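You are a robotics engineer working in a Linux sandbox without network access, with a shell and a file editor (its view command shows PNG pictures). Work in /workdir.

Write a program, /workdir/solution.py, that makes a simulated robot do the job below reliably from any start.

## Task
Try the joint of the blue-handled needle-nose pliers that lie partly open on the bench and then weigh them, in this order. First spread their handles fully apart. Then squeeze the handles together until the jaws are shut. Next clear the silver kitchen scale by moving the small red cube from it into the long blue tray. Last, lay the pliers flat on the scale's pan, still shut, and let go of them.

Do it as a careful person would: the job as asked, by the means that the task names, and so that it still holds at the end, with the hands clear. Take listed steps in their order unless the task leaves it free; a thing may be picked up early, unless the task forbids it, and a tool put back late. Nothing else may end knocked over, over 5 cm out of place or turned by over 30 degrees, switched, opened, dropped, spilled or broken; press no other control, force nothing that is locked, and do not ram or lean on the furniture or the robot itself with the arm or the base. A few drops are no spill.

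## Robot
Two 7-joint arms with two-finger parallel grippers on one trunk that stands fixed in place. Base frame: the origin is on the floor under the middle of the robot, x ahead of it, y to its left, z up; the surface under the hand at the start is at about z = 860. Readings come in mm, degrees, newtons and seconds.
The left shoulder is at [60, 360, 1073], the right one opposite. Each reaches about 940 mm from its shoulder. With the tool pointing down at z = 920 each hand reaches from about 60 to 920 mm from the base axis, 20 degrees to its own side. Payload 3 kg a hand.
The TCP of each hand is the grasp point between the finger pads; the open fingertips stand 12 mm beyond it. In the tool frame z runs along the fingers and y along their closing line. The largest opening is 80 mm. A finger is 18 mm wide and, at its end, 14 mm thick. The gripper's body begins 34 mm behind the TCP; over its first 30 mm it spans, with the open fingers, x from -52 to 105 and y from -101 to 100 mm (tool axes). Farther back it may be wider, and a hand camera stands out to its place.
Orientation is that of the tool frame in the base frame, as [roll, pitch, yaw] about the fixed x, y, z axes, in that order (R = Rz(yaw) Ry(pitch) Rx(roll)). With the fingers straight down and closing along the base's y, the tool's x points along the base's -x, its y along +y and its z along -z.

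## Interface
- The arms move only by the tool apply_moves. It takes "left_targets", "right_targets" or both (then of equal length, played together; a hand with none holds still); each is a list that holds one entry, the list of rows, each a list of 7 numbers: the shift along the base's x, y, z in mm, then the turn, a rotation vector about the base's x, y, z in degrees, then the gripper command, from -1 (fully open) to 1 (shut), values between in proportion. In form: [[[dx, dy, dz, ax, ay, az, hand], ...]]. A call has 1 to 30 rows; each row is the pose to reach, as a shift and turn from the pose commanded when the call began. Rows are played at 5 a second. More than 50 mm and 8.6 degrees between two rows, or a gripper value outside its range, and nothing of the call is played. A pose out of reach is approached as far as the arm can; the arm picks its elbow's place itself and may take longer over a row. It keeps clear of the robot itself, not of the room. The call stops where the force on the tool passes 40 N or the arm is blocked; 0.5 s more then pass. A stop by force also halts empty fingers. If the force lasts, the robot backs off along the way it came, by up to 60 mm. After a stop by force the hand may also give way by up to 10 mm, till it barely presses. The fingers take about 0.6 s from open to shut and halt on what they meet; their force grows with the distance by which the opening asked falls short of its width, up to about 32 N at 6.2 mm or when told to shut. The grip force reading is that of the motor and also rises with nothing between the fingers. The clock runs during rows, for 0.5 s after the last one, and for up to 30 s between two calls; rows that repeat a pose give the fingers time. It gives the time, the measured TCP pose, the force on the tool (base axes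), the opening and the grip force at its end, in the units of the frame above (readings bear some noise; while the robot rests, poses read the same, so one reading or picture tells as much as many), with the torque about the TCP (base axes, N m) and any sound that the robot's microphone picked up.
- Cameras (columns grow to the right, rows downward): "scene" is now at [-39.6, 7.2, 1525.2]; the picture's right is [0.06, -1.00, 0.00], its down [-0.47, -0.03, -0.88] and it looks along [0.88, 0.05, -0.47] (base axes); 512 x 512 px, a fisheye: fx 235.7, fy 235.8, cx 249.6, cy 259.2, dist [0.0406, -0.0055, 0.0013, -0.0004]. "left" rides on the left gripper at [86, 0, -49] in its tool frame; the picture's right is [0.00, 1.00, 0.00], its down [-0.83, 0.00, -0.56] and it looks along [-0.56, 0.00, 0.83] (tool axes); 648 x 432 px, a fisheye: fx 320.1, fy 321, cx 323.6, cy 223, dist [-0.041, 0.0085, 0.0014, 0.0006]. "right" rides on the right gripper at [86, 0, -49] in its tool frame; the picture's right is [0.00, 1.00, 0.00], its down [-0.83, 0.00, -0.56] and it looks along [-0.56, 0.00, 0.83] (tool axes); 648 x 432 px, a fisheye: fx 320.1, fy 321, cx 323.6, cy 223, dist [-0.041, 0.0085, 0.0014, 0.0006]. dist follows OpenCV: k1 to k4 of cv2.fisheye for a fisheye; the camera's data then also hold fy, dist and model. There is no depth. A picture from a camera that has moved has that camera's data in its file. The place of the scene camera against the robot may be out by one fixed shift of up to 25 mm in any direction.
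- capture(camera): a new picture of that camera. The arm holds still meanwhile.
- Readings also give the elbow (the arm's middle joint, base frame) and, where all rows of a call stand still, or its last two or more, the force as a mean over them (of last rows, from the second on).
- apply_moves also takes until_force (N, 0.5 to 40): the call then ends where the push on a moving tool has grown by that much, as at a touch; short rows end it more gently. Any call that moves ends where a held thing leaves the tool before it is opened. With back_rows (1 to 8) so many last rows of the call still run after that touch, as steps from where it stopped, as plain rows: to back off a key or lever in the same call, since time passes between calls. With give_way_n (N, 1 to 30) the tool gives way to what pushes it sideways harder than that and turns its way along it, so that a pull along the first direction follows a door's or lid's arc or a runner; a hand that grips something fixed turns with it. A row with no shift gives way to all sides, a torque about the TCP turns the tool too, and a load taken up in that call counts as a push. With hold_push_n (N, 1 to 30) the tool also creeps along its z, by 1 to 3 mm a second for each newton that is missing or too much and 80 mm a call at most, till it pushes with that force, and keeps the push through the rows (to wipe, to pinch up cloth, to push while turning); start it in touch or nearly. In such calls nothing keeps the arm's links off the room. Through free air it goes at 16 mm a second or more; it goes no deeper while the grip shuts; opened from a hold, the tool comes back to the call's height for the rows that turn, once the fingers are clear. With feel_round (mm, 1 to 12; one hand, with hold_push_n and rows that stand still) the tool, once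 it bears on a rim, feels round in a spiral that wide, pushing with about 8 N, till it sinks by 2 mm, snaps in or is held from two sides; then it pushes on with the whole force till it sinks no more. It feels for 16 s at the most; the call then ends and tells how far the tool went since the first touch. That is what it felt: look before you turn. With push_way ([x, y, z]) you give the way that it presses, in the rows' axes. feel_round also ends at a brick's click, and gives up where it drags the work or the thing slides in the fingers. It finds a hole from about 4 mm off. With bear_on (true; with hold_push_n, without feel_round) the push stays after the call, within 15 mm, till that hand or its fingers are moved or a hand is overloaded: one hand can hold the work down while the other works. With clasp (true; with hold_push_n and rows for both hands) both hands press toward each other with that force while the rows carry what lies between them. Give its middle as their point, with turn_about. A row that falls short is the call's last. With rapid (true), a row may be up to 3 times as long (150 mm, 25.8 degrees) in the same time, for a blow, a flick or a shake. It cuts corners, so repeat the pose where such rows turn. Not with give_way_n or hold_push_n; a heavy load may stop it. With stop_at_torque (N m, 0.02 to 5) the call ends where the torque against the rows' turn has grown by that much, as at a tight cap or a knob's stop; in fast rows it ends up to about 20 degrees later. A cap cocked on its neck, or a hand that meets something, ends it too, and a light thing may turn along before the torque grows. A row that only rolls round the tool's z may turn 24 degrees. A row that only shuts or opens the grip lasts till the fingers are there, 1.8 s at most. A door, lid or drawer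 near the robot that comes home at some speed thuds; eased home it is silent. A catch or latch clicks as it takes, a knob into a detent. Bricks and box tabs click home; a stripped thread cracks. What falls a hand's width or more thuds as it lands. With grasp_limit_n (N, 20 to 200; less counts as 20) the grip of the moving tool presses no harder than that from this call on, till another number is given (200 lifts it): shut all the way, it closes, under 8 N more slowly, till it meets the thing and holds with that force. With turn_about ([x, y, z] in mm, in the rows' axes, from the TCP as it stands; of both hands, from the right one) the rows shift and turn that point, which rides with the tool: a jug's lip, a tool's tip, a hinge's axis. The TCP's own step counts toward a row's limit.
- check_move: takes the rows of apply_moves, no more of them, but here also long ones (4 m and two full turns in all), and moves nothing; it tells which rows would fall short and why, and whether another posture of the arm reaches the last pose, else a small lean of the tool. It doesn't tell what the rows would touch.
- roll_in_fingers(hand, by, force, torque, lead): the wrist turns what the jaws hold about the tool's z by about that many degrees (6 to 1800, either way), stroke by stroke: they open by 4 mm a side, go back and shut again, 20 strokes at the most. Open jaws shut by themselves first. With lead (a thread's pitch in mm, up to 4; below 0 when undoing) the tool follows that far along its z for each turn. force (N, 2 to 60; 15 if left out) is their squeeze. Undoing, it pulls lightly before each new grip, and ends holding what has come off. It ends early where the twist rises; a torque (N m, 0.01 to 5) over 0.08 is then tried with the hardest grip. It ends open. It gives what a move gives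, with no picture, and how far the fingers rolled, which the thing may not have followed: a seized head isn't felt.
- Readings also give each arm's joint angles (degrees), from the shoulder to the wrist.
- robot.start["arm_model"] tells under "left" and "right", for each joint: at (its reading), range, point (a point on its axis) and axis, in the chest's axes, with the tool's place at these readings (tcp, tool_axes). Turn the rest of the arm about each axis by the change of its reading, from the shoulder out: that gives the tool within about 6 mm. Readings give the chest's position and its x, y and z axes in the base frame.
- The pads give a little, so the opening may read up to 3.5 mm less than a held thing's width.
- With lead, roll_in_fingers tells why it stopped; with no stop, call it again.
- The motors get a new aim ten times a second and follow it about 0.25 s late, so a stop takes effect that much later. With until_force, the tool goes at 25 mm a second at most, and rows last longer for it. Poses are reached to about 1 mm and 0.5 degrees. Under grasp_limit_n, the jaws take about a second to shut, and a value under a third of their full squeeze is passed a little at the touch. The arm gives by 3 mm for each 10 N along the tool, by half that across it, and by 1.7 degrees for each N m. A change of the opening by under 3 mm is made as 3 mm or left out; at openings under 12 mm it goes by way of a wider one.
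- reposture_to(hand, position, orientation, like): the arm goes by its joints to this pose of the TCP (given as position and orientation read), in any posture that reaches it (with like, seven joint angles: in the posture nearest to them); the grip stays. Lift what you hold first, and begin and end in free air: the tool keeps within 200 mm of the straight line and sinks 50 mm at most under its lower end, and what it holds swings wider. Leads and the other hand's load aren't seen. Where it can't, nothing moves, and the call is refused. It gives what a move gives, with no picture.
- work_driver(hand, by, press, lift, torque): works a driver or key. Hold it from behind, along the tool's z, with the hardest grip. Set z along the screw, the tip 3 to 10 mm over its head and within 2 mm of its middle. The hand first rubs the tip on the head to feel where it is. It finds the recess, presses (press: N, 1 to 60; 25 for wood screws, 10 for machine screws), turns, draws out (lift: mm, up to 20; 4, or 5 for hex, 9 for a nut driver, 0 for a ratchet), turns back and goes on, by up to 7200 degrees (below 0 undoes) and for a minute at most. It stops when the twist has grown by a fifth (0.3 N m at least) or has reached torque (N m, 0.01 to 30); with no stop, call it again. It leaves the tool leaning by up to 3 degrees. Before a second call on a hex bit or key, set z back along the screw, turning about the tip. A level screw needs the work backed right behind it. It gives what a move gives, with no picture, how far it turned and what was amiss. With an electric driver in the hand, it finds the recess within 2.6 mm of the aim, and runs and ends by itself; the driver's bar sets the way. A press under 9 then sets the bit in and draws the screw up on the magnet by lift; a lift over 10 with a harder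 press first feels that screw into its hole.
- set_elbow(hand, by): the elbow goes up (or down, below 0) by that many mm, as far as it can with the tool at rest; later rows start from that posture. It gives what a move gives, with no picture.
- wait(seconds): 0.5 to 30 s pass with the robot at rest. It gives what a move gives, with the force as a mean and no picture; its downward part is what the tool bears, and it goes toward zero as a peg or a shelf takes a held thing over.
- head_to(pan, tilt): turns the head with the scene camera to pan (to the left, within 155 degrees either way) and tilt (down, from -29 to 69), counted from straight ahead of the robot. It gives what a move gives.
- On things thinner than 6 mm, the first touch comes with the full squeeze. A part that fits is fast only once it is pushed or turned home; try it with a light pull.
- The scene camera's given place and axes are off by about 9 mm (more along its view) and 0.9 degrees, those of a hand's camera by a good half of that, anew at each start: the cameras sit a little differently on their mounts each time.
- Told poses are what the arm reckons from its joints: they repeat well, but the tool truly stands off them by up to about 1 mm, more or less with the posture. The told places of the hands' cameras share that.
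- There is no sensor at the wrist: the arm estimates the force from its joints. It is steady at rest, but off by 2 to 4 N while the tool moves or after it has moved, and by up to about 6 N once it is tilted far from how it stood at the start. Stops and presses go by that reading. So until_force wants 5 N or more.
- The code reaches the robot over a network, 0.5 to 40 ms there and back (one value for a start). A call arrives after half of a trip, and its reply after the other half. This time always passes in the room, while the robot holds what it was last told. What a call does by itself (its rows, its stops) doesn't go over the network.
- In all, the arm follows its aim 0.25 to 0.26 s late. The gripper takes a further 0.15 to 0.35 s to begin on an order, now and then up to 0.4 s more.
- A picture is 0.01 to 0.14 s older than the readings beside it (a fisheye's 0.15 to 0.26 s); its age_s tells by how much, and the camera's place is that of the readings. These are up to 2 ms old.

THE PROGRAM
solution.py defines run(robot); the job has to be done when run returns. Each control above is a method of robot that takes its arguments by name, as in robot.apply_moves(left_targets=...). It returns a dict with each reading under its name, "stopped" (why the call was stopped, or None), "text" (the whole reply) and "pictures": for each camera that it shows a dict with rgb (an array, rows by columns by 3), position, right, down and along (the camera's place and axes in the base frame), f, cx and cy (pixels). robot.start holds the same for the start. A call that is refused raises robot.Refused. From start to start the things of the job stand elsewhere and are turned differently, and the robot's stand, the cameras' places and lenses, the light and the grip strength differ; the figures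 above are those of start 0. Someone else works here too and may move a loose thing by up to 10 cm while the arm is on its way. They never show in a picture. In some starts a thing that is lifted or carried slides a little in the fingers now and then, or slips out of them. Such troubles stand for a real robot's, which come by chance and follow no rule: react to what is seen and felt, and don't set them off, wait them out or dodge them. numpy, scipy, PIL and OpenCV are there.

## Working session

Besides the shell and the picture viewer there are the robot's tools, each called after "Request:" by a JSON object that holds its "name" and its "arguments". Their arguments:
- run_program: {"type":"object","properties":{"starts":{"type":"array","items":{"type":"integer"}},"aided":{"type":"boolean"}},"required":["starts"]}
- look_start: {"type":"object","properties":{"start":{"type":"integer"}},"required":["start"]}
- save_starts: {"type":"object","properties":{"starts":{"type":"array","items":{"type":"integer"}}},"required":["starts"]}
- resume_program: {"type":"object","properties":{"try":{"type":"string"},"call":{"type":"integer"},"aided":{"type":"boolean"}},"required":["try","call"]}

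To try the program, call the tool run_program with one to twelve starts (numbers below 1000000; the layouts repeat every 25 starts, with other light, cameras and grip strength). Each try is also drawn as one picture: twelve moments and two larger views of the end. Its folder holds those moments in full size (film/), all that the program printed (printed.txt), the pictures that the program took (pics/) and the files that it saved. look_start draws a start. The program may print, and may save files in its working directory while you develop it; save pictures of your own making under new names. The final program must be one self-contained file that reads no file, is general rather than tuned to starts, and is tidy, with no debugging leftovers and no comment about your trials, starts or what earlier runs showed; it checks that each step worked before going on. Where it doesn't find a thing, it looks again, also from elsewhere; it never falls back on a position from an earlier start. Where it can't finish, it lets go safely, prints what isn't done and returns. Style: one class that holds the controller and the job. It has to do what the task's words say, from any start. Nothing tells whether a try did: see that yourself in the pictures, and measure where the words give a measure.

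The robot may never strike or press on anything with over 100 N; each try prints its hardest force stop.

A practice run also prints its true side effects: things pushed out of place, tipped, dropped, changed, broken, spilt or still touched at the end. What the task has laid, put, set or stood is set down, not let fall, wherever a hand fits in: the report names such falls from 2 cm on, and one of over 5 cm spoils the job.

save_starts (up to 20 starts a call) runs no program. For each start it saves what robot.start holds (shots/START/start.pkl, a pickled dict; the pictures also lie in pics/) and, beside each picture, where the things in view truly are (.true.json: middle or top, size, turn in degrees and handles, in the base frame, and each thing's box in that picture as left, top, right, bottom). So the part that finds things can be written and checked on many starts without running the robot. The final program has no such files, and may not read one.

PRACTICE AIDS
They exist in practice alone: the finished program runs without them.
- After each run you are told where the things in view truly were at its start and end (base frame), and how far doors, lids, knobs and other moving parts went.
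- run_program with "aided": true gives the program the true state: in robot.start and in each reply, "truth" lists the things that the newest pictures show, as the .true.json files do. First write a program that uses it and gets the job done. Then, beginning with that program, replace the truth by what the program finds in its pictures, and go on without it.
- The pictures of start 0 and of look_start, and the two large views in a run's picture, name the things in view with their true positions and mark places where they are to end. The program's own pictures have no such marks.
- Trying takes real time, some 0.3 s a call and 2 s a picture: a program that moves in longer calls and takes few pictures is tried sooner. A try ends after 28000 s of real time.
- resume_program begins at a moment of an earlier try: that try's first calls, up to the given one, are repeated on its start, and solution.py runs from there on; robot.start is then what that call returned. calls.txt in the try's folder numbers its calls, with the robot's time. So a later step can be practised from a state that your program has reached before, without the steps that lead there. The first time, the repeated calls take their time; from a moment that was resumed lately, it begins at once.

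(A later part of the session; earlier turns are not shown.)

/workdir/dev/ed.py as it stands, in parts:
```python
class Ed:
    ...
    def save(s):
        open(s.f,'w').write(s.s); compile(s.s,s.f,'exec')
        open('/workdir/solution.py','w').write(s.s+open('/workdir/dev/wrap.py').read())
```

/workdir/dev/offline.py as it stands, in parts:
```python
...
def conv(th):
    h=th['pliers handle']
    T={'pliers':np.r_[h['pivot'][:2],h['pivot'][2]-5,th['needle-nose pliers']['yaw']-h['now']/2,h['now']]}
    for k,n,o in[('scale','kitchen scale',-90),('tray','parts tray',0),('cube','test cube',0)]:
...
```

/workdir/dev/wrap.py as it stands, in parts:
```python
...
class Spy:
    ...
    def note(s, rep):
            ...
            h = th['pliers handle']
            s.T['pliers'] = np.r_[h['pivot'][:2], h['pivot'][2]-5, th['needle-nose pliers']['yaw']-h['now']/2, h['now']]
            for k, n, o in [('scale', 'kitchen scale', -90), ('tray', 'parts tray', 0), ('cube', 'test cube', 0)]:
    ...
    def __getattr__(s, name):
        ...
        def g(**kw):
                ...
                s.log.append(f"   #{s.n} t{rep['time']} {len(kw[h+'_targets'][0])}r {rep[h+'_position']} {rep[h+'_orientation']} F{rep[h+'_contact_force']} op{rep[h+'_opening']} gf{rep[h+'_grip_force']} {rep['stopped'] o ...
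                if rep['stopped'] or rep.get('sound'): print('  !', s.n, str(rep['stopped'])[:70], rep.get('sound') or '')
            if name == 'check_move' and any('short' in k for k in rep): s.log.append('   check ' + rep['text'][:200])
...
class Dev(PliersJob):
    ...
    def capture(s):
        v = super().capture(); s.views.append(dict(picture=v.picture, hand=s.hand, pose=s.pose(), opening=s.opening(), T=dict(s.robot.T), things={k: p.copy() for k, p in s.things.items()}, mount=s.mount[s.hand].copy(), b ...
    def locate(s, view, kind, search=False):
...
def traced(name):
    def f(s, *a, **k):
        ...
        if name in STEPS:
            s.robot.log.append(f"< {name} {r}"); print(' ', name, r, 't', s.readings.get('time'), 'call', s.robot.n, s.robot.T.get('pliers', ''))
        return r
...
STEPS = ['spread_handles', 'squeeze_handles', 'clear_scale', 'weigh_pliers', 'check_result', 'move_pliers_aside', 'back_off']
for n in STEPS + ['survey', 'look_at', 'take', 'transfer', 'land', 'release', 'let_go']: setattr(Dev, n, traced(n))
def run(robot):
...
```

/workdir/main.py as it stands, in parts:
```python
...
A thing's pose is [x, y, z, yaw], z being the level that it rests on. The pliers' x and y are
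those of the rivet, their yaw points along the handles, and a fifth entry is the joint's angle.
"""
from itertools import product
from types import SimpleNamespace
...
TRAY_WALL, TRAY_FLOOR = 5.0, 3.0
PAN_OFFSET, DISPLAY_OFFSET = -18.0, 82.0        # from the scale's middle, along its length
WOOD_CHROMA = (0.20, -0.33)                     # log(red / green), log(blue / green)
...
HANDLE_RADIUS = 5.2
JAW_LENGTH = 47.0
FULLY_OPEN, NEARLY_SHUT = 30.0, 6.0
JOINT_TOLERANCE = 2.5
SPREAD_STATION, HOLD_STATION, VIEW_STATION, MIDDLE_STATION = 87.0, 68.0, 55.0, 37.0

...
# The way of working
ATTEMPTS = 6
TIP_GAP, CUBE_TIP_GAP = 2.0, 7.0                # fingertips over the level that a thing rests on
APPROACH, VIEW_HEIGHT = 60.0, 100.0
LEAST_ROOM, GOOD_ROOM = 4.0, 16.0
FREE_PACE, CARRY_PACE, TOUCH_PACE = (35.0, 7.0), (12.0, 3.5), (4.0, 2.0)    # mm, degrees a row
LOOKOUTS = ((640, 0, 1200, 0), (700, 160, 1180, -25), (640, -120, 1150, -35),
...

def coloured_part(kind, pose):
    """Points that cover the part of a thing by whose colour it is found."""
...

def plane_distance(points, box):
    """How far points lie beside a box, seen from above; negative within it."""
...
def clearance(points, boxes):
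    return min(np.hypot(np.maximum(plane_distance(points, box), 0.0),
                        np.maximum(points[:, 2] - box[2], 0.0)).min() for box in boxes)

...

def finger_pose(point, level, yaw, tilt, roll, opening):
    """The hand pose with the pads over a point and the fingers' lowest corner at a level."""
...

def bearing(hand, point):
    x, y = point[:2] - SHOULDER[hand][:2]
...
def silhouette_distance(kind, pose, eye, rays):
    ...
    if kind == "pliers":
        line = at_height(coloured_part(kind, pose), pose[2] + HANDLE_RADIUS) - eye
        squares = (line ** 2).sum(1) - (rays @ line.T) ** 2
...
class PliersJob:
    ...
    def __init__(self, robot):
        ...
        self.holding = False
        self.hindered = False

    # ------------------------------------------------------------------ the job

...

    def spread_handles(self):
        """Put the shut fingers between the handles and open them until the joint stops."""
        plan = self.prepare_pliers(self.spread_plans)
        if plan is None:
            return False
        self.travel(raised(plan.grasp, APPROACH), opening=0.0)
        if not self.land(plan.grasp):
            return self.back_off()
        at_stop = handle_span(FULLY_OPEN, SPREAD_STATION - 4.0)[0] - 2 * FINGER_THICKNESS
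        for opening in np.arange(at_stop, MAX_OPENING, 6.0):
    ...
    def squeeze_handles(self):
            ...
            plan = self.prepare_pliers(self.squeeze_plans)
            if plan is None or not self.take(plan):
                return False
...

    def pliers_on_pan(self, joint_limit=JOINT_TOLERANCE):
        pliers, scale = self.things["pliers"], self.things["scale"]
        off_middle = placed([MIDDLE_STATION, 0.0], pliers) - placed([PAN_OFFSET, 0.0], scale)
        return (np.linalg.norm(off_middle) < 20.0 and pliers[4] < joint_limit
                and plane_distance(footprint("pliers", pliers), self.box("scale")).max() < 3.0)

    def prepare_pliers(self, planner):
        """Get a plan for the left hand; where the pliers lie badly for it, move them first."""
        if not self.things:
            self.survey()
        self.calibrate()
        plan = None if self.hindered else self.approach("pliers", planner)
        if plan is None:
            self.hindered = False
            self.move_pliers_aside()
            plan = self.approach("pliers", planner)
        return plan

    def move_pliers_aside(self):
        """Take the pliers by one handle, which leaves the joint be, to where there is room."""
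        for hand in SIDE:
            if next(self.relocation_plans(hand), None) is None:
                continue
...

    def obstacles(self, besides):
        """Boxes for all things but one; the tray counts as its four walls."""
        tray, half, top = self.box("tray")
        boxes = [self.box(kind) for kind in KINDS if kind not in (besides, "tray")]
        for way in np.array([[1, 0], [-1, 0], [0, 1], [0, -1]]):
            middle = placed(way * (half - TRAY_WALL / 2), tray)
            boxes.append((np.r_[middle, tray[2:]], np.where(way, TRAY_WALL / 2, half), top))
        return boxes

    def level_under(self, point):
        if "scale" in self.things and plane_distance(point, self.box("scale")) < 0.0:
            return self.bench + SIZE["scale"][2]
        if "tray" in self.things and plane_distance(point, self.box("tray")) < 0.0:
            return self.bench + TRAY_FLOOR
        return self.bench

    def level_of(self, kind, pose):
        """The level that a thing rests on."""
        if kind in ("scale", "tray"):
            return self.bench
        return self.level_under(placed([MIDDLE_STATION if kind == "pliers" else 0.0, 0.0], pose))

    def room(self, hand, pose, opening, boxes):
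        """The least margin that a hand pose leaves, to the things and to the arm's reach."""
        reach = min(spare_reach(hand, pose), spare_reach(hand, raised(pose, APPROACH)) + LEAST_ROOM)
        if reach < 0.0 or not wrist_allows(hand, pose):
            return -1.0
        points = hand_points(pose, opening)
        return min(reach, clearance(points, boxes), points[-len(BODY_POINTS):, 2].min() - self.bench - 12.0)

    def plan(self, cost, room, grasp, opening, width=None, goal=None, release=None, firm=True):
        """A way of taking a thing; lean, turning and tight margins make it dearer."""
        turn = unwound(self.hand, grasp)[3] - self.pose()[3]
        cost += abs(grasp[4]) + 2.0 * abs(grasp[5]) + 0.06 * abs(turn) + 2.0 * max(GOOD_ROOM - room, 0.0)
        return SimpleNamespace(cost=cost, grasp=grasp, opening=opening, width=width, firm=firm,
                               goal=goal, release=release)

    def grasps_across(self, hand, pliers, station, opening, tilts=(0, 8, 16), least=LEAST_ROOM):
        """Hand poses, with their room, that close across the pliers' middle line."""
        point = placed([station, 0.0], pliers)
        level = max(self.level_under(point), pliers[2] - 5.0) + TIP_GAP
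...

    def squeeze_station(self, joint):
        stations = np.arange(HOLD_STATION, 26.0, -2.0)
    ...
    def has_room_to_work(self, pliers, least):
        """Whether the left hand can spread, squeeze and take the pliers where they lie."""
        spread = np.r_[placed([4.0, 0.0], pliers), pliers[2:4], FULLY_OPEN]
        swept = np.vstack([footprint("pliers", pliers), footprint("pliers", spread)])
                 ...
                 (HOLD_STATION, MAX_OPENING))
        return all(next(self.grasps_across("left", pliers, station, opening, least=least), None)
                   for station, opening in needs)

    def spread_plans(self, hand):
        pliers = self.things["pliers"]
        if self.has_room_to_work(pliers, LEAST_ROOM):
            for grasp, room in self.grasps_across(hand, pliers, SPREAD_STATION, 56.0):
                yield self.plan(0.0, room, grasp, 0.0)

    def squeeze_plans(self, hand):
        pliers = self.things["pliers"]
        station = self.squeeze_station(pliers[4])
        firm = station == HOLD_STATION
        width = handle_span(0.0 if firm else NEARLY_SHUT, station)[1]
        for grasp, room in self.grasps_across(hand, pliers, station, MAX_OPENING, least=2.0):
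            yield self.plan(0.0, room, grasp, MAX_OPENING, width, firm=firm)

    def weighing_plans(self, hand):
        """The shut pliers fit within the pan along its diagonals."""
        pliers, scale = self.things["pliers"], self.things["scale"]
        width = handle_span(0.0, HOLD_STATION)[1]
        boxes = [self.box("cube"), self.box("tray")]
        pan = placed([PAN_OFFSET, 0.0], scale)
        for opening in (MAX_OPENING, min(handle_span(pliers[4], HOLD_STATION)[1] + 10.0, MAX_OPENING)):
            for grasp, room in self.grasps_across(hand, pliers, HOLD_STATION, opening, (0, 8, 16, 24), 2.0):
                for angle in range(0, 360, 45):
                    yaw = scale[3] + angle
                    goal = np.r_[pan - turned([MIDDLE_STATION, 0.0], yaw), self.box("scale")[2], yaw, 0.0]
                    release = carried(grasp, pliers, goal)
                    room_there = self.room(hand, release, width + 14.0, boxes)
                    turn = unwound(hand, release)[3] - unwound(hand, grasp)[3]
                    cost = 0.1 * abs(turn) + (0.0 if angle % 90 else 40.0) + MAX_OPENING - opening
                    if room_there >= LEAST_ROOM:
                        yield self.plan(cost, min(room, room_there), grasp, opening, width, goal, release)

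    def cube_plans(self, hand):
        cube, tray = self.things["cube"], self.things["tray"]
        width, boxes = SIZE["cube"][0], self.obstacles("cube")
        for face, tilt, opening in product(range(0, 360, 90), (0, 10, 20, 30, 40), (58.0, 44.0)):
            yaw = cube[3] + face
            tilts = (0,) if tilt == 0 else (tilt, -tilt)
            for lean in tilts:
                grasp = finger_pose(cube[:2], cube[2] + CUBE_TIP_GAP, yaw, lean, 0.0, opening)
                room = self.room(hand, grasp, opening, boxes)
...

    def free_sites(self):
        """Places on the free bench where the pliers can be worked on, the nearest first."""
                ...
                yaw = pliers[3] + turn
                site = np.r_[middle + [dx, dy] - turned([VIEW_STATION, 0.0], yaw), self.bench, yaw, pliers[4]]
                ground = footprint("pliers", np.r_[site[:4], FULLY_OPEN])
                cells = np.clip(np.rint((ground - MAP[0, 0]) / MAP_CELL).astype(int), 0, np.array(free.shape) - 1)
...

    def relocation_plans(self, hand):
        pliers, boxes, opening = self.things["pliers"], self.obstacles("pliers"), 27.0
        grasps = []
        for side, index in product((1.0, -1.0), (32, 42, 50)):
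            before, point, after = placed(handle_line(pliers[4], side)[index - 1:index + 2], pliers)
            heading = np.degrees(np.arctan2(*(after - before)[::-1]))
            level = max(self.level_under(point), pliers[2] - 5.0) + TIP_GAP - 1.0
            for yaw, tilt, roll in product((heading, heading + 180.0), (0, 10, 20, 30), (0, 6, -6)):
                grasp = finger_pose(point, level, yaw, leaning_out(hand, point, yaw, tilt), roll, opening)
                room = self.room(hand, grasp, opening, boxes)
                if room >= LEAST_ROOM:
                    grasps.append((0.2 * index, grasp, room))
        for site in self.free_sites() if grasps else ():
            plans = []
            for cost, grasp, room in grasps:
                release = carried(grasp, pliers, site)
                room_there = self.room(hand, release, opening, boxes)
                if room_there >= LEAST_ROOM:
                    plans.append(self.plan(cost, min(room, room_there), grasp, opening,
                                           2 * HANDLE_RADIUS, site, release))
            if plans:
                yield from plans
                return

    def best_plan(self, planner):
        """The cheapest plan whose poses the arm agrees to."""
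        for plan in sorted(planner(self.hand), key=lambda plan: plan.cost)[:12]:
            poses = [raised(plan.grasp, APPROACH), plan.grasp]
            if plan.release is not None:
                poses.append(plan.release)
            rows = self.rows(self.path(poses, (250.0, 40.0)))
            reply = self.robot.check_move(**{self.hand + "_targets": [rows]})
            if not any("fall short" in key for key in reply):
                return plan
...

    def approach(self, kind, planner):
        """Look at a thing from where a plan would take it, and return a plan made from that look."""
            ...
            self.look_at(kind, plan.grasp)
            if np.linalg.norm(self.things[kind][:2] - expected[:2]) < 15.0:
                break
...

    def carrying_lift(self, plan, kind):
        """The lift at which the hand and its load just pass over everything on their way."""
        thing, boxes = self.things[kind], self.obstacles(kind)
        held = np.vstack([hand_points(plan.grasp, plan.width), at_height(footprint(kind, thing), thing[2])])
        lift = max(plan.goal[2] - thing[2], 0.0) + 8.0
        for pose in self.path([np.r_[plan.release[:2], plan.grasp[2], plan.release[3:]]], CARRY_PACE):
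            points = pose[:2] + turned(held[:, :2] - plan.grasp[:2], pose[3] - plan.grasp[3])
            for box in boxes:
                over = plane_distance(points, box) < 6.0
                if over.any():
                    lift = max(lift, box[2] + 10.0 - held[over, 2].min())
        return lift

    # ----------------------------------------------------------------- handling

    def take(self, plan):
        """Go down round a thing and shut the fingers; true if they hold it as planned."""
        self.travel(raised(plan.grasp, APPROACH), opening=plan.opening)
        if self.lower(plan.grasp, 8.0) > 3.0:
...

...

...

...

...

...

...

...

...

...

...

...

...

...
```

Request:
{"name": "resume_program", "arguments": {"try": "006_start4", "call": 96, "aided": true}}

```text
start 4: the program ran to its end; ended at 338 s after 80 calls; force stops 0; side effects: none; picture: runs/008_start4/film.png
truly, at the start (base frame, mm): pliers handle middle [670.0, -52.0, 865.0], turned to 11.6 degrees (shut 0.0, open 30.0); test cube middle [688.0, 107.0, 893.0], turned 144.0 degrees; parts tray top [699.0, -239.0, 863.0], turned -15.0 degrees; needle-nose pliers middle [689.0, -80.0, 865.0], turned -156.0 degrees; kitchen scale pan top [750.0, 112.0, 878.0], turned 180.0 degrees; parts tray middle [699.0, -239.0, 872.0], turned -15.0 degrees; kitchen scale tare button middle [695.0, 216.0, 879.0], slid to -0.0 (shut 0.0, open 2.0); kitchen scale middle [750.0, 130.0, 869.0], turned 180.0 degrees; failed print middle [880.0, -381.0, 871.0], turned 180.0 degrees; dryer dial middle [941.0, -300.0, 887.0], turned to -50.0 degrees (shut -50.0, open 50.0); hex driver middle [879.0, 330.0, 866.0], turned 180.0 degrees; fresh desiccant sachet middle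 [880.0, -490.0, 868.0]; failed print middle [900.0, -100.0, 871.0], turned 180.0 degrees; ball bearing middle [880.0, 430.0, 863.0], turned 180.0 degrees; dryer start button middle [969.0, -470.0, 912.0], slid to -0.0 (shut 0.0, open 3.0); ball bearing middle [880.0, 470.0, 863.0], turned 180.0 degrees
truly, at the end (base frame, mm): pliers handle middle [678.0, -78.0, 865.0], turned to -0.0 degrees (shut 0.0, open 30.0); test cube middle [673.0, -245.0, 879.0], turned 144.0 degrees; parts tray top [699.0, -252.0, 863.0], turned -15.0 degrees; needle-nose pliers middle [704.0, -85.0, 865.0], turned -128.0 degrees; kitchen scale pan top [750.0, 112.0, 878.0], turned 180.0 degrees; parts tray middle [699.0, -252.0, 872.0], turned -15.0 degrees; failed print middle [900.0, -100.0, 871.0], turned 180.0 degrees; kitchen scale middle [750.0, 130.0, 869.0], turned 180.0 degrees; dryer dial middle [941.0, -300.0, 887.0], turned to -50.0 degrees (shut -50.0, open 50.0); kitchen scale tare button middle [695.0, 216.0, 879.0], slid to -0.0 (shut 0.0, open 2.0); failed print middle [880.0, -381.0, 871.0], turned 180.0 degrees; exhaust switch middle [687.0, -729.0, 1174.0], turned to -12.0 degrees (shut -12.0, open 12.0); top tool cabinet drawer middle [744.0, -280.0, 602.0], slid to 0.0 (shut 0.0, open 375.0); fresh desiccant sachet middle [880.0, -490.0, 868.0]; meter dial middle [514.0, -855.0, 1038.0], turned to 0.0 degrees (shut -60.0, open 60.0)
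truly, parts that move: pliers handle turns from 0 (shut) to 30 (open) degrees: 11.6 at the start, -0 to 11.6 on the way, -0 at the end; kitchen scale tare button slides from 0 (shut) to 2 (open) mm: -0 at the start, -0 to -0 on the way, -0 at the end; dryer dial turns from -50 (shut) to 50 (open) degrees: -50 at the start, -50 to -50 on the way, -50 at the end; dryer start button slides from 0 (shut) to 3 (open) mm: -0 at the start, -0 to -0 on the way, -0 at the end; exhaust switch turns from -12 (shut) to 12 (open) degrees: -12 at the start, -12 to -12 on the way, -12 at the end; top tool cabinet drawer slides from 0 (shut) to 375 (open) mm: 0 at the start, 0 to 0 on the way, 0 at the end; meter dial turns from -60 (shut) to 60 (open) degrees: 0 at the start, 0 to 0 on the way, 0 at the end; second tool cabinet drawer slides from 0 (shut) to 375 (open) mm: 0 at the start, 0 to 0 on the way, 0 at the end
0 14.4 [dz -0 tilt 0 d [ 0.2 -0.7] j -0.0] [dz -0 tilt 0 d [-0.  -0.1] j -0.0] [dz -1 tilt 1 d [-0.1 -0.3] j -0.0]
-10 14.4 [dz -1 tilt 0 d [-10.5  -0.1] j -0.0] [dz -5 tilt 16 d [-9.9 -0.1] j -0.0] [dz -4 tilt 16 d [-10.2  -0.8] j -0.0]
6 14.4 [dz -1 tilt 0 d [ 0.4 -0.3] j -0.0] [dz -1 tilt 0 d [ 0.5 -0.7] j -0.0] [dz -1 tilt 0 d [ 0.6 -0.7] j -0.0]
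44 49.5 [dz 0 tilt 0 d [43.7  0.3] j -0.0] [dz -1 tilt 1 d [44.3 -0.1] j -0.0] [dz -2 tilt 3 d [42.9 -0. ] j -0.0]
52 52.6 [dz -0 tilt 0 d [52.1 -0.8] j -0.0] [dz -0 tilt 1 d [52.6 -0.4] j -0.0] [dz -1 tilt 1 d [51.9 -0.8] j -0.0]
  ! 67 stopped in row 10 (left hand): the force on the tool changed by as muc 
60 54.2 [dz -0 tilt 0 d [60.1  0.1] j -0.0] [dz -22 tilt 18 d [56.9 -0.2] j -0.0] [dz -21 tilt 18 d [56.5  0.1] j -0.0]
82 55.8 [dz 0 tilt 0 d [82.2  0. ] j -0.0] [dz 0 tilt 0 d [82.7  0.4] j -0.0] [dz 1 tilt 0 d [82.1 -0.1] j -0.0]
```

```bash
cd /workdir; cp main.py dev/main_v1.py; python3 - <<'E'
import sys; sys.path.insert(0,'dev')
from ed import Ed
e=Ed()
e.rep('''those of the rivet, their yaw points along the handles, and a fifth entry is the joint's angle.
"""
from itertools import product''','''those of the rivet and their yaw points along the handles; three more entries give the angle of
their joint and their pitch and roll.
"""
from itertools import islice, product''')
e.rep('''PAN_OFFSET, DISPLAY_OFFSET = -18.0, 82.0        # from the scale's middle, along its length''',
'''PAN_SIZE = (140.0, 146.0)
PAN, DISPLAY, BUTTON = (-18.0, 0.0), (82.0, 0.0), (86.0, 55.0)      # places on the scale''')
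e.rep('JAW_LENGTH = 47.0','JAW_LENGTH, HEAD_WIDTH = 47.0, 14.5')
e.rep('FULLY_OPEN, NEARLY_SHUT = 30.0, 6.0','FULLY_OPEN, NEARLY_SHUT = 30.0, 5.0')
e.rep('SPREAD_STATION, HOLD_STATION, VIEW_STATION, MIDDLE_STATION = 87.0, 68.0, 55.0, 37.0',
'''HEAD_STATION, MIDDLE_STATION, VIEW_STATION = 1.5, 38.0, 55.0
FIRM_STATION, HOLD_STATION, SPREAD_STATION = 60.0, 82.0, 87.0''')
e.rep('ATTEMPTS = 6','ATTEMPTS = 8')
e.rep('''TIP_GAP, CUBE_TIP_GAP = 2.0, 7.0                # fingertips over the level that a thing rests on
APPROACH, VIEW_HEIGHT = 60.0, 100.0''','''TIP_GAP = 1.5                                   # fingertips over the level that a thing rests on
HOVER, APPROACH, VIEW_HEIGHT = 30.0, 60.0, 100.0
CARRY_CLEARANCE, SAG_LIMIT, RELEASE_PLAY = 15.0, 11.0, 14.0''')
e.rep('''FREE_PACE, CARRY_PACE, TOUCH_PACE = (35.0, 7.0), (12.0, 3.5), (4.0, 2.0)    # mm, degrees a row''',
'''FREE_PACE, CARRY_PACE, TOUCH_PACE = (35.0, 7.0), (12.0, 3.5), (3.0, 2.0)    # mm, degrees a row
CARRY_STAGE = (42.0, 20.0)''')
e.between('def coloured_part','def plane_distance','''def on_pliers(points, pose):
    """Points of the pliers' own plane, which is their underside, in the room."""
    lean = Rotation.from_euler("xyz", [pose[6], -pose[5], pose[3]], degrees=True)
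    return pose[:3] + at_height(np.asarray(points, float), 0.0) @ lean.as_matrix().T


def coloured_part(kind, pose):
    """Points that cover the part of a thing by whose colour it is found."""
    if kind == "pliers":
        handles = np.vstack([handle_line(pose[4], 1.0), handle_line(pose[4], -1.0)])
        return on_pliers(handles, pose) + [0.0, 0.0, HANDLE_RADIUS]
    return footprint(kind, pose) + [0.0, 0.0, SIZE[kind][2]]


def footprint(kind, pose):
    """Points that cover the underside of a thing."""
    if kind == "pliers":
        jaws = lattice(np.linspace(-JAW_LENGTH, 10.0, 6), (-HEAD_WIDTH / 2, HEAD_WIDTH / 2))
        handles = [handle_line(pose[4], side)[2::3] + [2.0, side * HANDLE_RADIUS] for side in (1, -1)]
        return on_pliers(np.vstack([jaws] + handles), pose)
    points = lattice(*(np.arange(3.0 - side / 2, side / 2 - 2.0, 6.0) for side in SIZE[kind][:2]))
    return at_height(placed(points, pose), pose[2])


def box_on(pose, middle, half, top):
    """A box is (pose of its middle, half its length and width, height of its top)."""
    return np.r_[placed(middle, pose), pose[2:4]], np.array(half, float), top


def bounding_box(kind, pose):
    return box_on(pose, (0.0, 0.0), np.array(SIZE[kind][:2]) / 2, pose[2] + SIZE[kind][2])


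def solid_parts(kind, pose):
    """The boxes of which a thing consists."""
    if kind == "pliers":
        top = footprint(kind, pose)[:, 2].max() + 2.0 * HANDLE_RADIUS + 1.0
        return [box_on(pose, (-15.0, 0.0), (33.0, 8.0 + 0.2 * pose[4]), top),
                box_on(pose, (62.0, 0.0), (47.0, 28.0 + 0.85 * pose[4]), top)]
    _, half, top = whole = bounding_box(kind, pose)
    if kind == "tray":
        return [box_on(pose, way * (half - TRAY_WALL / 2), np.where(way, TRAY_WALL / 2, half), top)
                for way in np.array([[1, 0], [-1, 0], [0, 1], [0, -1]])]
    return [whole, box_on(pose, BUTTON, (14.0, 14.0), top + 5.0)] if kind == "scale" else [whole]


''')
e.rep('''    return min(np.hypot(np.maximum(plane_distance(points, box), 0.0),
                        np.maximum(points[:, 2] - box[2], 0.0)).min() for box in boxes)''',
'''    """The least distance of points from those boxes that reach up to the lowest of them."""
    return min((np.hypot(np.maximum(plane_distance(points, box), 0.0), np.maximum(points[:, 2] - box[2], 0.0)).min()
                for box in boxes if box[2] > points[:, 2].min() - 1.0), default=np.inf)''')
e.between('def finger_pose','def bearing','''def at_level(pose, level, opening):
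    """The hand pose, raised or lowered till the fingers' lowest corner is at a level."""
    return np.r_[pose[:2], level - (fingertip_points(opening) @ rotation(pose)[2]).min(), pose[3:]]


def finger_pose(point, level, yaw, tilt, roll, opening):
    """The hand pose with the pads over a point and the fingers' lowest corner at a level."""
    pose = np.array([0.0, 0.0, 0.0, yaw, tilt, roll])
    pose[:2] = point[:2] - 6.0 * rotation(pose)[:2, 2]
    return at_level(pose, level, opening)


def carried(pose, before, after):
    """A pose that is shifted and turned along with another one."""
    turn = after[3] - before[3]
    return np.r_[after[:2] + turned(pose[:2] - before[:2], turn),
                 pose[2] + after[2] - before[2], pose[3] + turn, pose[4:]]


def alike(pose, other, distance, angle=180.0):
    return np.linalg.norm(pose[:2] - other[:2]) < distance and abs(wrap(pose[3] - other[3])) <= angle


''')
e.rep('line = at_height(coloured_part(kind, pose), pose[2] + HANDLE_RADIUS) - eye','line = coloured_part(kind, pose) - eye')
e.rep('''        self.hindered = False

    # ---''','''        self.failed_grasps = []

    # ---''')
e.between('    def spread_handles','        at_stop =','''    def spread_handles(self):
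        """Put the shut fingers between the handles and open them until the joint stops."""
        plan = self.prepare_pliers(self.spread_plans)
        if plan is None or not self.hover(plan, "pliers"):
            return False
        if not self.land(plan.grasp):
            return self.back_off(plan)
''')
e.rep('if plan is None or not self.take(plan):','if plan is None or not self.take(plan, "pliers"):')
e.between('    def pliers_on_pan','    def move_pliers_aside','''    def pliers_on_pan(self, joint_limit=JOINT_TOLERANCE):
        pliers = self.things["pliers"]
        pan = box_on(self.things["scale"], PAN, np.array(PAN_SIZE) / 2, self.box("scale")[2])
        return (np.linalg.norm(placed([MIDDLE_STATION, 0.0], pliers) - pan[0][:2]) < 20.0
                and plane_distance(footprint("pliers", pliers), pan).max() < 12.0
                and np.abs(pliers[5:]).max() < 5.0 and pliers[4] < joint_limit)

    def prepare_pliers(self, planner):
        """Get a plan for the left hand; where the pliers lie badly for it, move them first."""
        if not self.things:
            self.survey()
        self.calibrate()
        plan = self.approach("pliers", planner)
        if plan is None:
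            self.move_pliers_aside()
            plan = self.approach("pliers", planner)
        return plan

''')
e.between('    def obstacles','    def squeeze_station','''    def obstacles(self, besides):
        return [box for kind in KINDS if kind != besides for box in solid_parts(kind, self.things[kind])]

    def level_under(self, points):
        levels = np.full(points.shape[:-1], self.bench)
        for kind, height in (("tray", TRAY_FLOOR), ("scale", SIZE["scale"][2])):
            if kind in self.things:
                levels = np.where(plane_distance(points, self.box(kind)) < 0.0, self.bench + height, levels)
        return levels

    def gripping_level(self, point):
        """How low the fingertips go for a point of the pliers' underside."""
        return max(self.level_under(point), point[2] - 5.0) + TIP_GAP

    def room(self, hand, pose, opening, boxes):
        """The least margin that a hand pose leaves, to the things and to the arm's reach."""
        reach = min(spare_reach(hand, pose), spare_reach(hand, raised(pose, APPROACH)) + LEAST_ROOM)
        if reach < 0.0 or not wrist_allows(hand, pose):
            return -1.0
        points = hand_points(pose, opening)
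        return min(reach, clearance(points, boxes), points[-len(BODY_POINTS):, 2].min() - self.bench - 12.0)

    def plan(self, cost, room, grasp, opening, width=None, firm=True):
        """A way of taking a thing; lean, turning and tight margins make it dearer."""
        turn = unwound(self.hand, grasp)[3] - self.pose()[3]
        cost += abs(grasp[4]) + 2.0 * abs(grasp[5]) + 0.06 * abs(turn) + 2.0 * max(GOOD_ROOM - room, 0.0)
        return SimpleNamespace(cost=cost, grasp=grasp, opening=opening, width=width, firm=firm,
                               goal=None, release=None)

    def deliveries(self, hand, kind, plans, goals):
        """The ways of taking a thing, joined with each (cost, goal) at which it can then be let go."""
        boxes = self.obstacles(kind)
        for plan in sorted(plans, key=lambda plan: plan.cost):
            if self.has_failed(plan):
                continue
            opening = plan.width + RELEASE_PLAY
            for cost, goal in goals:
                release = at_level(carried(plan.grasp, self.things[kind], goal), goal[2] + TIP_GAP, opening)
                room = self.room(hand, release, opening, boxes)
                if room >= LEAST_ROOM:
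                    swing = unwound(hand, release)[3] - unwound(hand, plan.grasp)[3]
                    total = plan.cost + cost + 0.1 * abs(swing) + 2.0 * max(GOOD_ROOM - room, 0.0)
                    yield SimpleNamespace(**{**vars(plan), "cost": total, "goal": goal, "release": release})

    def has_failed(self, plan):
        return any(alike(plan.grasp, grasp, 8.0, 12.0) for grasp in self.failed_grasps)

    def grasps_across(self, hand, pliers, station, opening, least, turns=(0.0, 180.0)):
        """Hand poses, with their room, that close across the pliers' middle line."""
        point = on_pliers([station, 0.0], pliers)
        level, boxes = self.gripping_level(point), self.obstacles("pliers")
        for turn, tilt in product(turns, (0, 8, 16)):
            yaw = pliers[3] + turn
            grasp = finger_pose(point, level, yaw, leaning_out(hand, point, yaw, tilt), 0.0, opening)
            room = self.room(hand, grasp, opening, boxes)
            if room >= least:
                yield grasp, room

''')
e.rep('spread = np.r_[placed([4.0, 0.0], pliers), pliers[2:4], FULLY_OPEN]','spread = np.r_[placed([4.0, 0.0], pliers), pliers[2:4], FULLY_OPEN, 0.0, 0.0]')
e.rep('station, opening, least=least), None)','station, opening, least), None)')
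e.between('    def spread_plans','    def free_sites','''    def spread_plans(self, hand):
        pliers = self.things["pliers"]
        if self.has_room_to_work(pliers, LEAST_ROOM):
            for grasp, room in self.grasps_across(hand, pliers, SPREAD_STATION, 56.0, LEAST_ROOM):
                yield self.plan(0.0, room, grasp, 0.0)

    def squeeze_plans(self, hand):
        pliers = self.things["pliers"]
        station = self.squeeze_station(pliers[4])
        firm = station >= FIRM_STATION
        width = handle_span(0.0 if firm else NEARLY_SHUT, station)[1]
        for grasp, room in self.grasps_across(hand, pliers, station, MAX_OPENING, 2.0):
            yield self.plan(0.0, room, grasp, MAX_OPENING, width, firm)

    def weighing_plans(self, hand):
        """The pliers stay level when held by the flats of their head or the straight of their handles.

        The head is taken with the handles under the camera. The pan has room along its diagonals.
        """
        pliers, scale = self.things["pliers"], self.things["scale"]
        handles = handle_span(0.0, HOLD_STATION)[1]
        grips = ((0.0, HEAD_STATION, HEAD_WIDTH, HEAD_WIDTH + 22.0, (180.0,)),
                 (40.0, HOLD_STATION, handles, handles + 20.0, (0.0, 180.0)))
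        plans = [self.plan(cost, room, grasp, opening, width) for cost, station, width, opening, turns in grips
                 for grasp, room in self.grasps_across(hand, pliers, station, opening, 2.0, turns)]
        goals = [(0.0, np.r_[placed(PAN, scale) - turned([MIDDLE_STATION, 0.0], yaw), self.box("scale")[2], yaw, 0, 0, 0])
                 for yaw in scale[3] + np.arange(45.0, 360.0, 90.0)]
        return self.deliveries(hand, "pliers", plans, goals)

    def cube_plans(self, hand):
        """Where something lies close by, the cube is taken higher up, askew or with less play."""
        cube, tray = self.things["cube"], self.things["tray"]
        width, boxes, plans = SIZE["cube"][0], self.obstacles("cube"), []
        for face, askew, tilt, play, gap in product(range(0, 360, 90), (0, 22, -22), range(-40, 41, 10),
                                                    (28.0, 12.0), (6.0, 14.0, 20.0)):
            opening = width * np.abs(turned([1.0, 0.0], askew)).sum() + play
            grasp = finger_pose(cube, cube[2] + gap, cube[3] + face + askew, tilt, 0.0, opening)
            room = self.room(hand, grasp, opening, boxes)
            if room >= 2.0:
                plans.append(self.plan(2.0 * abs(askew) + 3.0 * gap - play, room, grasp, opening, width))
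        goals = [(0.003 * along ** 2, np.r_[placed([along, 0.0], tray), tray[2] + TRAY_FLOOR, cube[3] + turn])
                 for along, turn in product(range(-120, 121, 30), range(-150, 181, 30))]
        return islice(self.deliveries(hand, "cube", plans, goals), 300)

''')
e.rep('''self.bench, yaw, pliers[4]]
                ground = footprint("pliers", np.r_[site[:4], FULLY_OPEN])''','''self.bench, yaw, pliers[4], 0, 0]
                ground = footprint("pliers", np.r_[site[:4], FULLY_OPEN, 0.0, 0.0])[:, :2]''')
e.between('    def relocation_plans','    def approach','''    def relocation_plans(self, hand):
        pliers, boxes, plans = self.things["pliers"], self.obstacles("pliers"), []
        width = 2.0 * HANDLE_RADIUS
        opening = width + 17.0
        for side, index in product((1.0, -1.0), (32, 42, 50)):
            before, point, after = on_pliers(handle_line(pliers[4], side)[index - 1:index + 2], pliers)
            heading = np.degrees(np.arctan2(after[1] - before[1], after[0] - before[0]))
            for yaw, tilt, roll in product((heading, heading + 180.0), (0, 10, 20, 30), (0, 6, -6)):
                lean = leaning_out(hand, point, yaw, tilt)
                grasp = finger_pose(point, self.gripping_level(point) - 0.5, yaw, lean, roll, opening)
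                room = self.room(hand, grasp, opening, boxes)
                if room >= LEAST_ROOM:
                    plans.append(self.plan(0.2 * index, room, grasp, opening, width))
        for site in self.free_sites() if plans else ():
            found = list(self.deliveries(hand, "pliers", plans, [(0.0, site)]))
            if found:
                return found
        return []

    def best_plan(self, planner):
        """The cheapest plan that hasn't failed before and whose poses the arm agrees to."""
        plans = [plan for plan in planner(self.hand) if not self.has_failed(plan)]
        for plan in sorted(plans, key=lambda plan: plan.cost)[:12]:
            poses = [raised(plan.grasp, APPROACH), plan.grasp]
            if plan.release is not None:
                poses.append(plan.release)
            rows = self.rows(self.path(poses, (250.0, 40.0)))
            reply = self.robot.check_move(**{self.hand + "_targets": [rows]})
            if not any("fall short" in key for key in reply):
                return plan
        return None

''')
e.rep('''            if next(self.relocation_plans(hand), None) is None:''','''            if not self.relocation_plans(hand):''')
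e.rep('''            if np.linalg.norm(self.things[kind][:2] - expected[:2]) < 15.0:''','''            if alike(self.things[kind], expected, 15.0):''')
e.between('    def carrying_lift','    def release','''    def carrying_lift(self, plan, kind):
        """The lift at which the hand and its load just pass over everything on their way."""
        held = np.vstack([hand_points(plan.grasp, plan.width), footprint(kind, self.things[kind])])
        lift = 8.0
        for pose in self.path([plan.release], CARRY_PACE):
            points = pose[:2] + turned(held[:, :2] - plan.grasp[:2], pose[3] - plan.grasp[3])
            for box in self.obstacles(kind):
                over = plane_distance(points, box) < 6.0
                if over.any():
                    lift = max(lift, box[2] + CARRY_CLEARANCE - held[over, 2].min())
        return lift

    # ----------------------------------------------------------------- handling

    def hover(self, plan, kind):
        """Go down to just over a grasp; true if a last look shows the thing where the plan has it."""
        self.travel(raised(plan.grasp, APPROACH), opening=plan.opening)
        if self.lower(raised(plan.grasp, HOVER), 8.0) > 3.0:
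            return self.back_off(plan)
        seen, match = self.agreement(self.capture(), kind, self.things[kind])
        return seen < 0.12 or match > 0.5 or self.back_off()

    def take(self, plan, kind):
        """Go down round a thing and shut the fingers; true if they meet it as planned."""
        if not self.hover(plan, kind):
            return False
        if self.lower(plan.grasp, 8.0) > 3.0:
            return self.back_off(plan)
        self.set_opening(plan.width, gently=True)
        if plan.firm:
            self.set_opening(0.0)
            self.holding = self.holds(plan)
            if not self.holding:
                self.set_opening(plan.opening)
                return self.back_off(plan)
        return True

    def holds(self, plan):
        return abs(self.opening() - plan.width) < 5.0

    def transfer(self, plan, kind, onto=None):
        """Carry a thing low over the bench to its goal, or back if it sags or the goal has gone."""
        if not self.take(plan, kind):
            return
        start = self.things[kind]
        over_start = raised(plan.grasp, self.carrying_lift(plan, kind))
        over_goal = raised(plan.release, over_start[2] - plan.release[2])
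        arrived = True
        for stage in self.path([over_start, over_goal], CARRY_STAGE):
            moved = self.move([stage], CARRY_PACE)
            self.things[kind] = carried(start, plan.grasp, self.pose())
            if not (moved and self.holds(plan)) or (onto == "scale" and self.pliers_sag()):
                arrived = False
                break
        arrived = arrived and (onto is None or self.still_there(onto))
        if self.holds(plan) and not arrived:
            self.failed_grasps.append(plan.grasp)
            self.move([over_start], CARRY_PACE)
        if self.holds(plan):
            self.lower(raised(plan.release if arrived else plan.grasp, -2.5), 6.0)
            self.things[kind] = plan.goal if arrived else start
        self.release(plan.width + RELEASE_PLAY)
        if not arrived:
            self.survey()

''')
e.between('    def back_off','    def let_go','''    def back_off(self, failed_plan=None):
        """Leave after meeting something unforeseen, and look at everything anew."""
        if failed_plan is not None:
            self.failed_grasps.append(failed_plan.grasp)
        self.rise()
        self.survey()
        return False

''')
e.rep('''        return found is not False and np.linalg.norm(self.things[kind][:2] - before[:2]) < 10.0
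''','''        return found is not False and alike(self.things[kind], before, 12.0)

    def pliers_sag(self):
        """Whether the held pliers hang so low that they could catch on the scale's edge."""
        expected, view = self.things["pliers"], self.capture()
        if plane_distance(footprint("pliers", expected), self.box("scale")).max() < 0.0:
            return False
        pose = self.fit(view, "pliers", expected, (expected, np.array([4.0, 4.0, 4.0, 4.0, 0.5, 10.0, 6.0])))
        seen, match = self.agreement(view, "pliers", pose)
        sag = footprint("pliers", expected)[:, 2].min() - footprint("pliers", pose)[:, 2].min()
        return sag > SAG_LIMIT or (seen > 0.2 and match < 0.5)
''')
e.rep('''(0.6 if search or kind in ("pliers", "cube") else 0.2)''','''(0.6 if search or kind in ("pliers", "cube") else 0.17)''')
e.rep('''        good = [(match, pose) for seen, match, pose in rated if seen > least_seen and match > 0.75]
''','''        known = self.things.get(kind)
        good = [(match, pose) for seen, match, pose in rated if seen > least_seen
                and match > (0.62 if kind == "cube" and known is not None and alike(pose, known, 100.0) else 0.78)]
''')
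e.rep('zone = lattice(DISPLAY_OFFSET + np.linspace(-9.0, 9.0, 7), np.linspace(-28.0, 28.0, 20))','zone = DISPLAY + lattice(np.linspace(-9.0, 9.0, 7), np.linspace(-28.0, 28.0, 20))')
e.rep('''        z = self.bench + coloured_height(kind)
''','''        z = self.bench + (2.0 * HANDLE_RADIUS if kind == "pliers" else SIZE[kind][2])
''')
e.rep('shapes = [np.array([0.0, 0.0, 0.0, yaw, joint]) for','shapes = [np.array([0.0, 0.0, 0.0, yaw, joint, 0.0, 0.0]) for')
e.rep('cells = np.rint(coloured_part(kind, shape) / MAP_CELL)','cells = np.rint(coloured_part(kind, shape)[:, :2] / MAP_CELL)')
e.between('            near = ("cube" not in','        return guesses','''            if "cube" in self.things or level > self.bench:
                guesses += [np.r_[point, level, yaw] for yaw in (0.0, 30.0, 60.0)]
''')
e.between('    def fit(self','    def agreement','''    def resting_prior(self, kind, guess):
        """The pose that a thing at rest near a guess should have, and how far each entry may be off."""
        if kind != "pliers":
            level = self.level_under(guess) if kind == "cube" else self.bench
            return np.r_[guess[:2], level, guess[3]], np.array([20.0, 20.0, 0.01, 30.0])
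        underside = footprint(kind, guess)
        propped = any(np.abs(plane_distance(underside, self.box(other))).min() < 4.0
                      for other in ("scale", "tray") if other in self.things)
        lean = 8.0 if propped and self.hand in self.calibrated else 0.1
        height = lean if self.hand in self.calibrated else 4.0
        return (np.r_[guess[:2], np.median(self.level_under(underside)), guess[3:5], 0.0, 0.0],
                np.array([20.0, 20.0, height, 30.0, 30.0, lean, lean]))

    def fit(self, view, kind, guess, prior=None):
        """The pose near a guess at which a thing's silhouette best fits the edges of its colour."""
        def residuals(pose):
            return np.r_[softened(self.edge_errors(view, kind, pose, edges), scale), (pose - expected) / doubt]

        pose = np.array(guess, float)
        for reach, scale in ((22.0, 4.0), (10.0, 1.5), (5.0, 1.0)):
            expected, doubt = prior or self.resting_prior(kind, pose)
            edges = self.near_edges(view, kind, pose, reach)
            if len(edges) < 20:
                break
            pose = least_squares(residuals, pose, x_scale=np.minimum(doubt, 1.0) ** 0.25, max_nfev=30).x
        return pose

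''')
e.rep('top = at_height(coloured_part(kind, pose), pose[2] + coloured_height(kind))','top = coloured_part(kind, pose)')
e.between('        level = self.level_under(placed([VIEW_STATION, 0.0], poses[0]))','        values = least_squares','''        expected = np.r_[np.zeros(6), self.resting_prior("pliers", poses[0])[0]]
        doubt = np.array([6.0, 6.0, 6.0, 0.5, 0.5, 0.5, 50.0, 50.0, 0.7, 30.0, 30.0, 0.2, 0.2])

        def errors(values):
            return [self.edge_errors(view, "pliers", values[6:], rays, values[:6])
                    for view, rays in zip(views, edges)]

        def residuals(values):
            return np.concatenate([softened(error, 2.0) for error in errors(values)] + [(values - expected) / doubt])

''')
e.rep('values = least_squares(residuals, np.r_[np.zeros(6), poses[0]], max_nfev=40).x','values = least_squares(residuals, expected, max_nfev=40).x')
e.rep('''        for kind in KINDS:
            wood |= plane_distance(MAP, self.box(kind)) < (10.0 if kind == "pliers" else 30.0)
''','''        for kind, pose in self.overview.things.items():
            for box in solid_parts(kind, pose) if kind == "pliers" else [bounding_box(kind, pose)]:
                wood |= plane_distance(MAP, box) < (12.0 if kind == "pliers" else 30.0)
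''')
e.rep('''            if number == 0:
                self.overview = view
            missing = [kind for kind in missing if not self.locate(view, kind, search=True)]
            if not missing:
                return
''','''            missing = [kind for kind in missing if not self.locate(view, kind, search=True)]
            if number == 0:
                self.overview = view
            if not missing:
                self.overview.things = dict(self.things)
                return
''')
e.save()
w=open('dev/wrap.py').read()
w=w.replace("h['now']/2, h['now']]","h['now']/2, h['now'], th['needle-nose pliers'].get('tilt',0), 0]")
w=w.replace("'land', 'release', 'let_go']","'land', 'release', 'let_go', 'hover']")
w=w.replace("    def fit_mount(s","""    def fit(s, view, kind, guess, prior=None):
        p = super().fit(view, kind, guess, prior)
        if prior: s.robot.log.append(f"  held {p} exp {guess} true {s.robot.T.get(kind)} sag {footprint(kind, guess)[:, 2].min()-footprint(kind, p)[:, 2].min():.1f} %.2f/%.2f" % s.agreement(view, kind, p))
        return p
    def hover(s, plan, kind):
        r = super().hover(plan, kind)
        if r: s.robot.log.append("  hover %.2f/%.2f" % s.agreement(s.last, kind, s.things[kind]))
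        return r
    def fit_mount(s""").replace(", 'hover']","]").replace("n=s.robot.n)); return v","n=s.robot.n)); s.last = v; return v")
w=w.replace("if rep['stopped'] or rep.get('sound'): print('  !', s.n, str(rep['stopped'])[:70], rep.get('sound') or '')","if rep['stopped'] and 'changed by' not in rep['stopped'] and ('left the' not in rep['stopped'] or np.abs(np.array(kw[h+'_targets'][0])[:, :6]).max() > 3): print('  !', s.n, rep['stopped'].split(': ')[1][:30])")
w=w.replace("print(' ', name, r, 't', s.readings.get('time'), 'call', s.robot.n, s.robot.T.get('pliers', ''))","(r is True) or print(' ', name, r, s.robot.n)")
w=w.replace("def run(robot):\n","_print = print\ndef print(*a):\n    if a[0] != 'Done:': _print(*a)\ndef run(robot):\n")
open('dev/wrap.py','w').write(w); e.save()
o=open('dev/offline.py').read().replace("h['now']/2,h['now']]","h['now']/2,h['now'],0,0]"); open('dev/offline.py','w').write(o)
E
python3 dev/offline.py | cut -c1-230 | sed -n '1,6p;11p;17p'; python3 -m pyflakes main.py
```

```text
0 scale [-10.4   2.5  -0.   -0.1] 0.90/0.99 | tray [-2.6 17.7 -0.   0.2] 1.00/0.98 | pliers [-0.5  2.2 -5.  -0.5 -0.2  0.  -0. ] 1.00/1.00 | cube [-8.6  2.6 -0.  -1.2] 1.00/1.00 1.0s
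1 scale [ 2.8 -2.3  0.   0.1] 0.91/0.91 | tray [ -5.2 -29.    0.    0.4] 1.00/0.94 | pliers [ -0.4 -19.2   0.6   0.4   2.4  -0.    0. ] 1.00/1.00 | cube [  8.1 -10.4  -0.    1.3] 0.92/0.99 1.0s
2 scale [ 2.4 -1.4 -0.   0.1] 0.92/1.00 | tray [ 7.3 -0.6 -0.  -0.1] 0.97/1.00 | pliers [ 8.5 -3.  -1.8 -1.1  0.7 -0.   0. ] 0.92/0.98 | cube [ 2.7  0.  -0.   0.1] 1.00/1.00 1.0s
3 scale [ 0.  -1.6  0.   0.3] 0.95/1.00 | tray [-2.2 -0.6 -0.   0.2] 1.00/1.00 | pliers [ 3.4 -6.9 -3.1  0.1  1.1 -0.  -0. ] 1.00/1.00 | cube [ 0.6 -2.3 -0.  -0.3] 1.00/1.00 1.0s
4 scale [ 6.6 -8.1  0.   0.8] 0.91/1.00 | tray [  6.1 -17.5   0.    0.1] 0.91/1.00 | pliers [  7.4 -14.9  -0.7   0.6   1.9  -0.    0. ] 1.00/1.00 | cube [ 5.2 -6.7 -0.   1. ] 1.00/1.00 1.0s
5 scale [-5.3 -0.9 -0.   1.1] 0.81/0.99 | tray [-6.3 14.3 -0.   0.6] 1.00/1.00 | pliers [ 4.8 -1.9 -3.6  1.1 -0.2  0.   0. ] 1.00/1.00 | cube NO 0.56/0.76 1.0s
10 scale [-3.3 -2.8  0.  -0. ] 0.88/1.00 | tray [-9.7 -6.9 -0.  -0.5] 1.00/1.00 | pliers [-6.1 -8.7 -0.1 -0.5  1.4  0.  -0. ] 1.00/1.00 | cube [-3.2 -1.2 -0.  -0. ] 1.00/1.00 1.0s
16 scale [-10.9  -0.3  -0.   -2.3] 0.87/0.99 | tray [-13.   15.4  -0.   -1.1] 1.00/0.99 | pliers [-5.5 -1.4 -4.6 -1.4  0.2  0.  -0. ] 1.00/1.00 | cube [-10.9   4.   -0.   -0.2] 1.00/1.00 1.0s
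python3.13: No module named pyflakes
```

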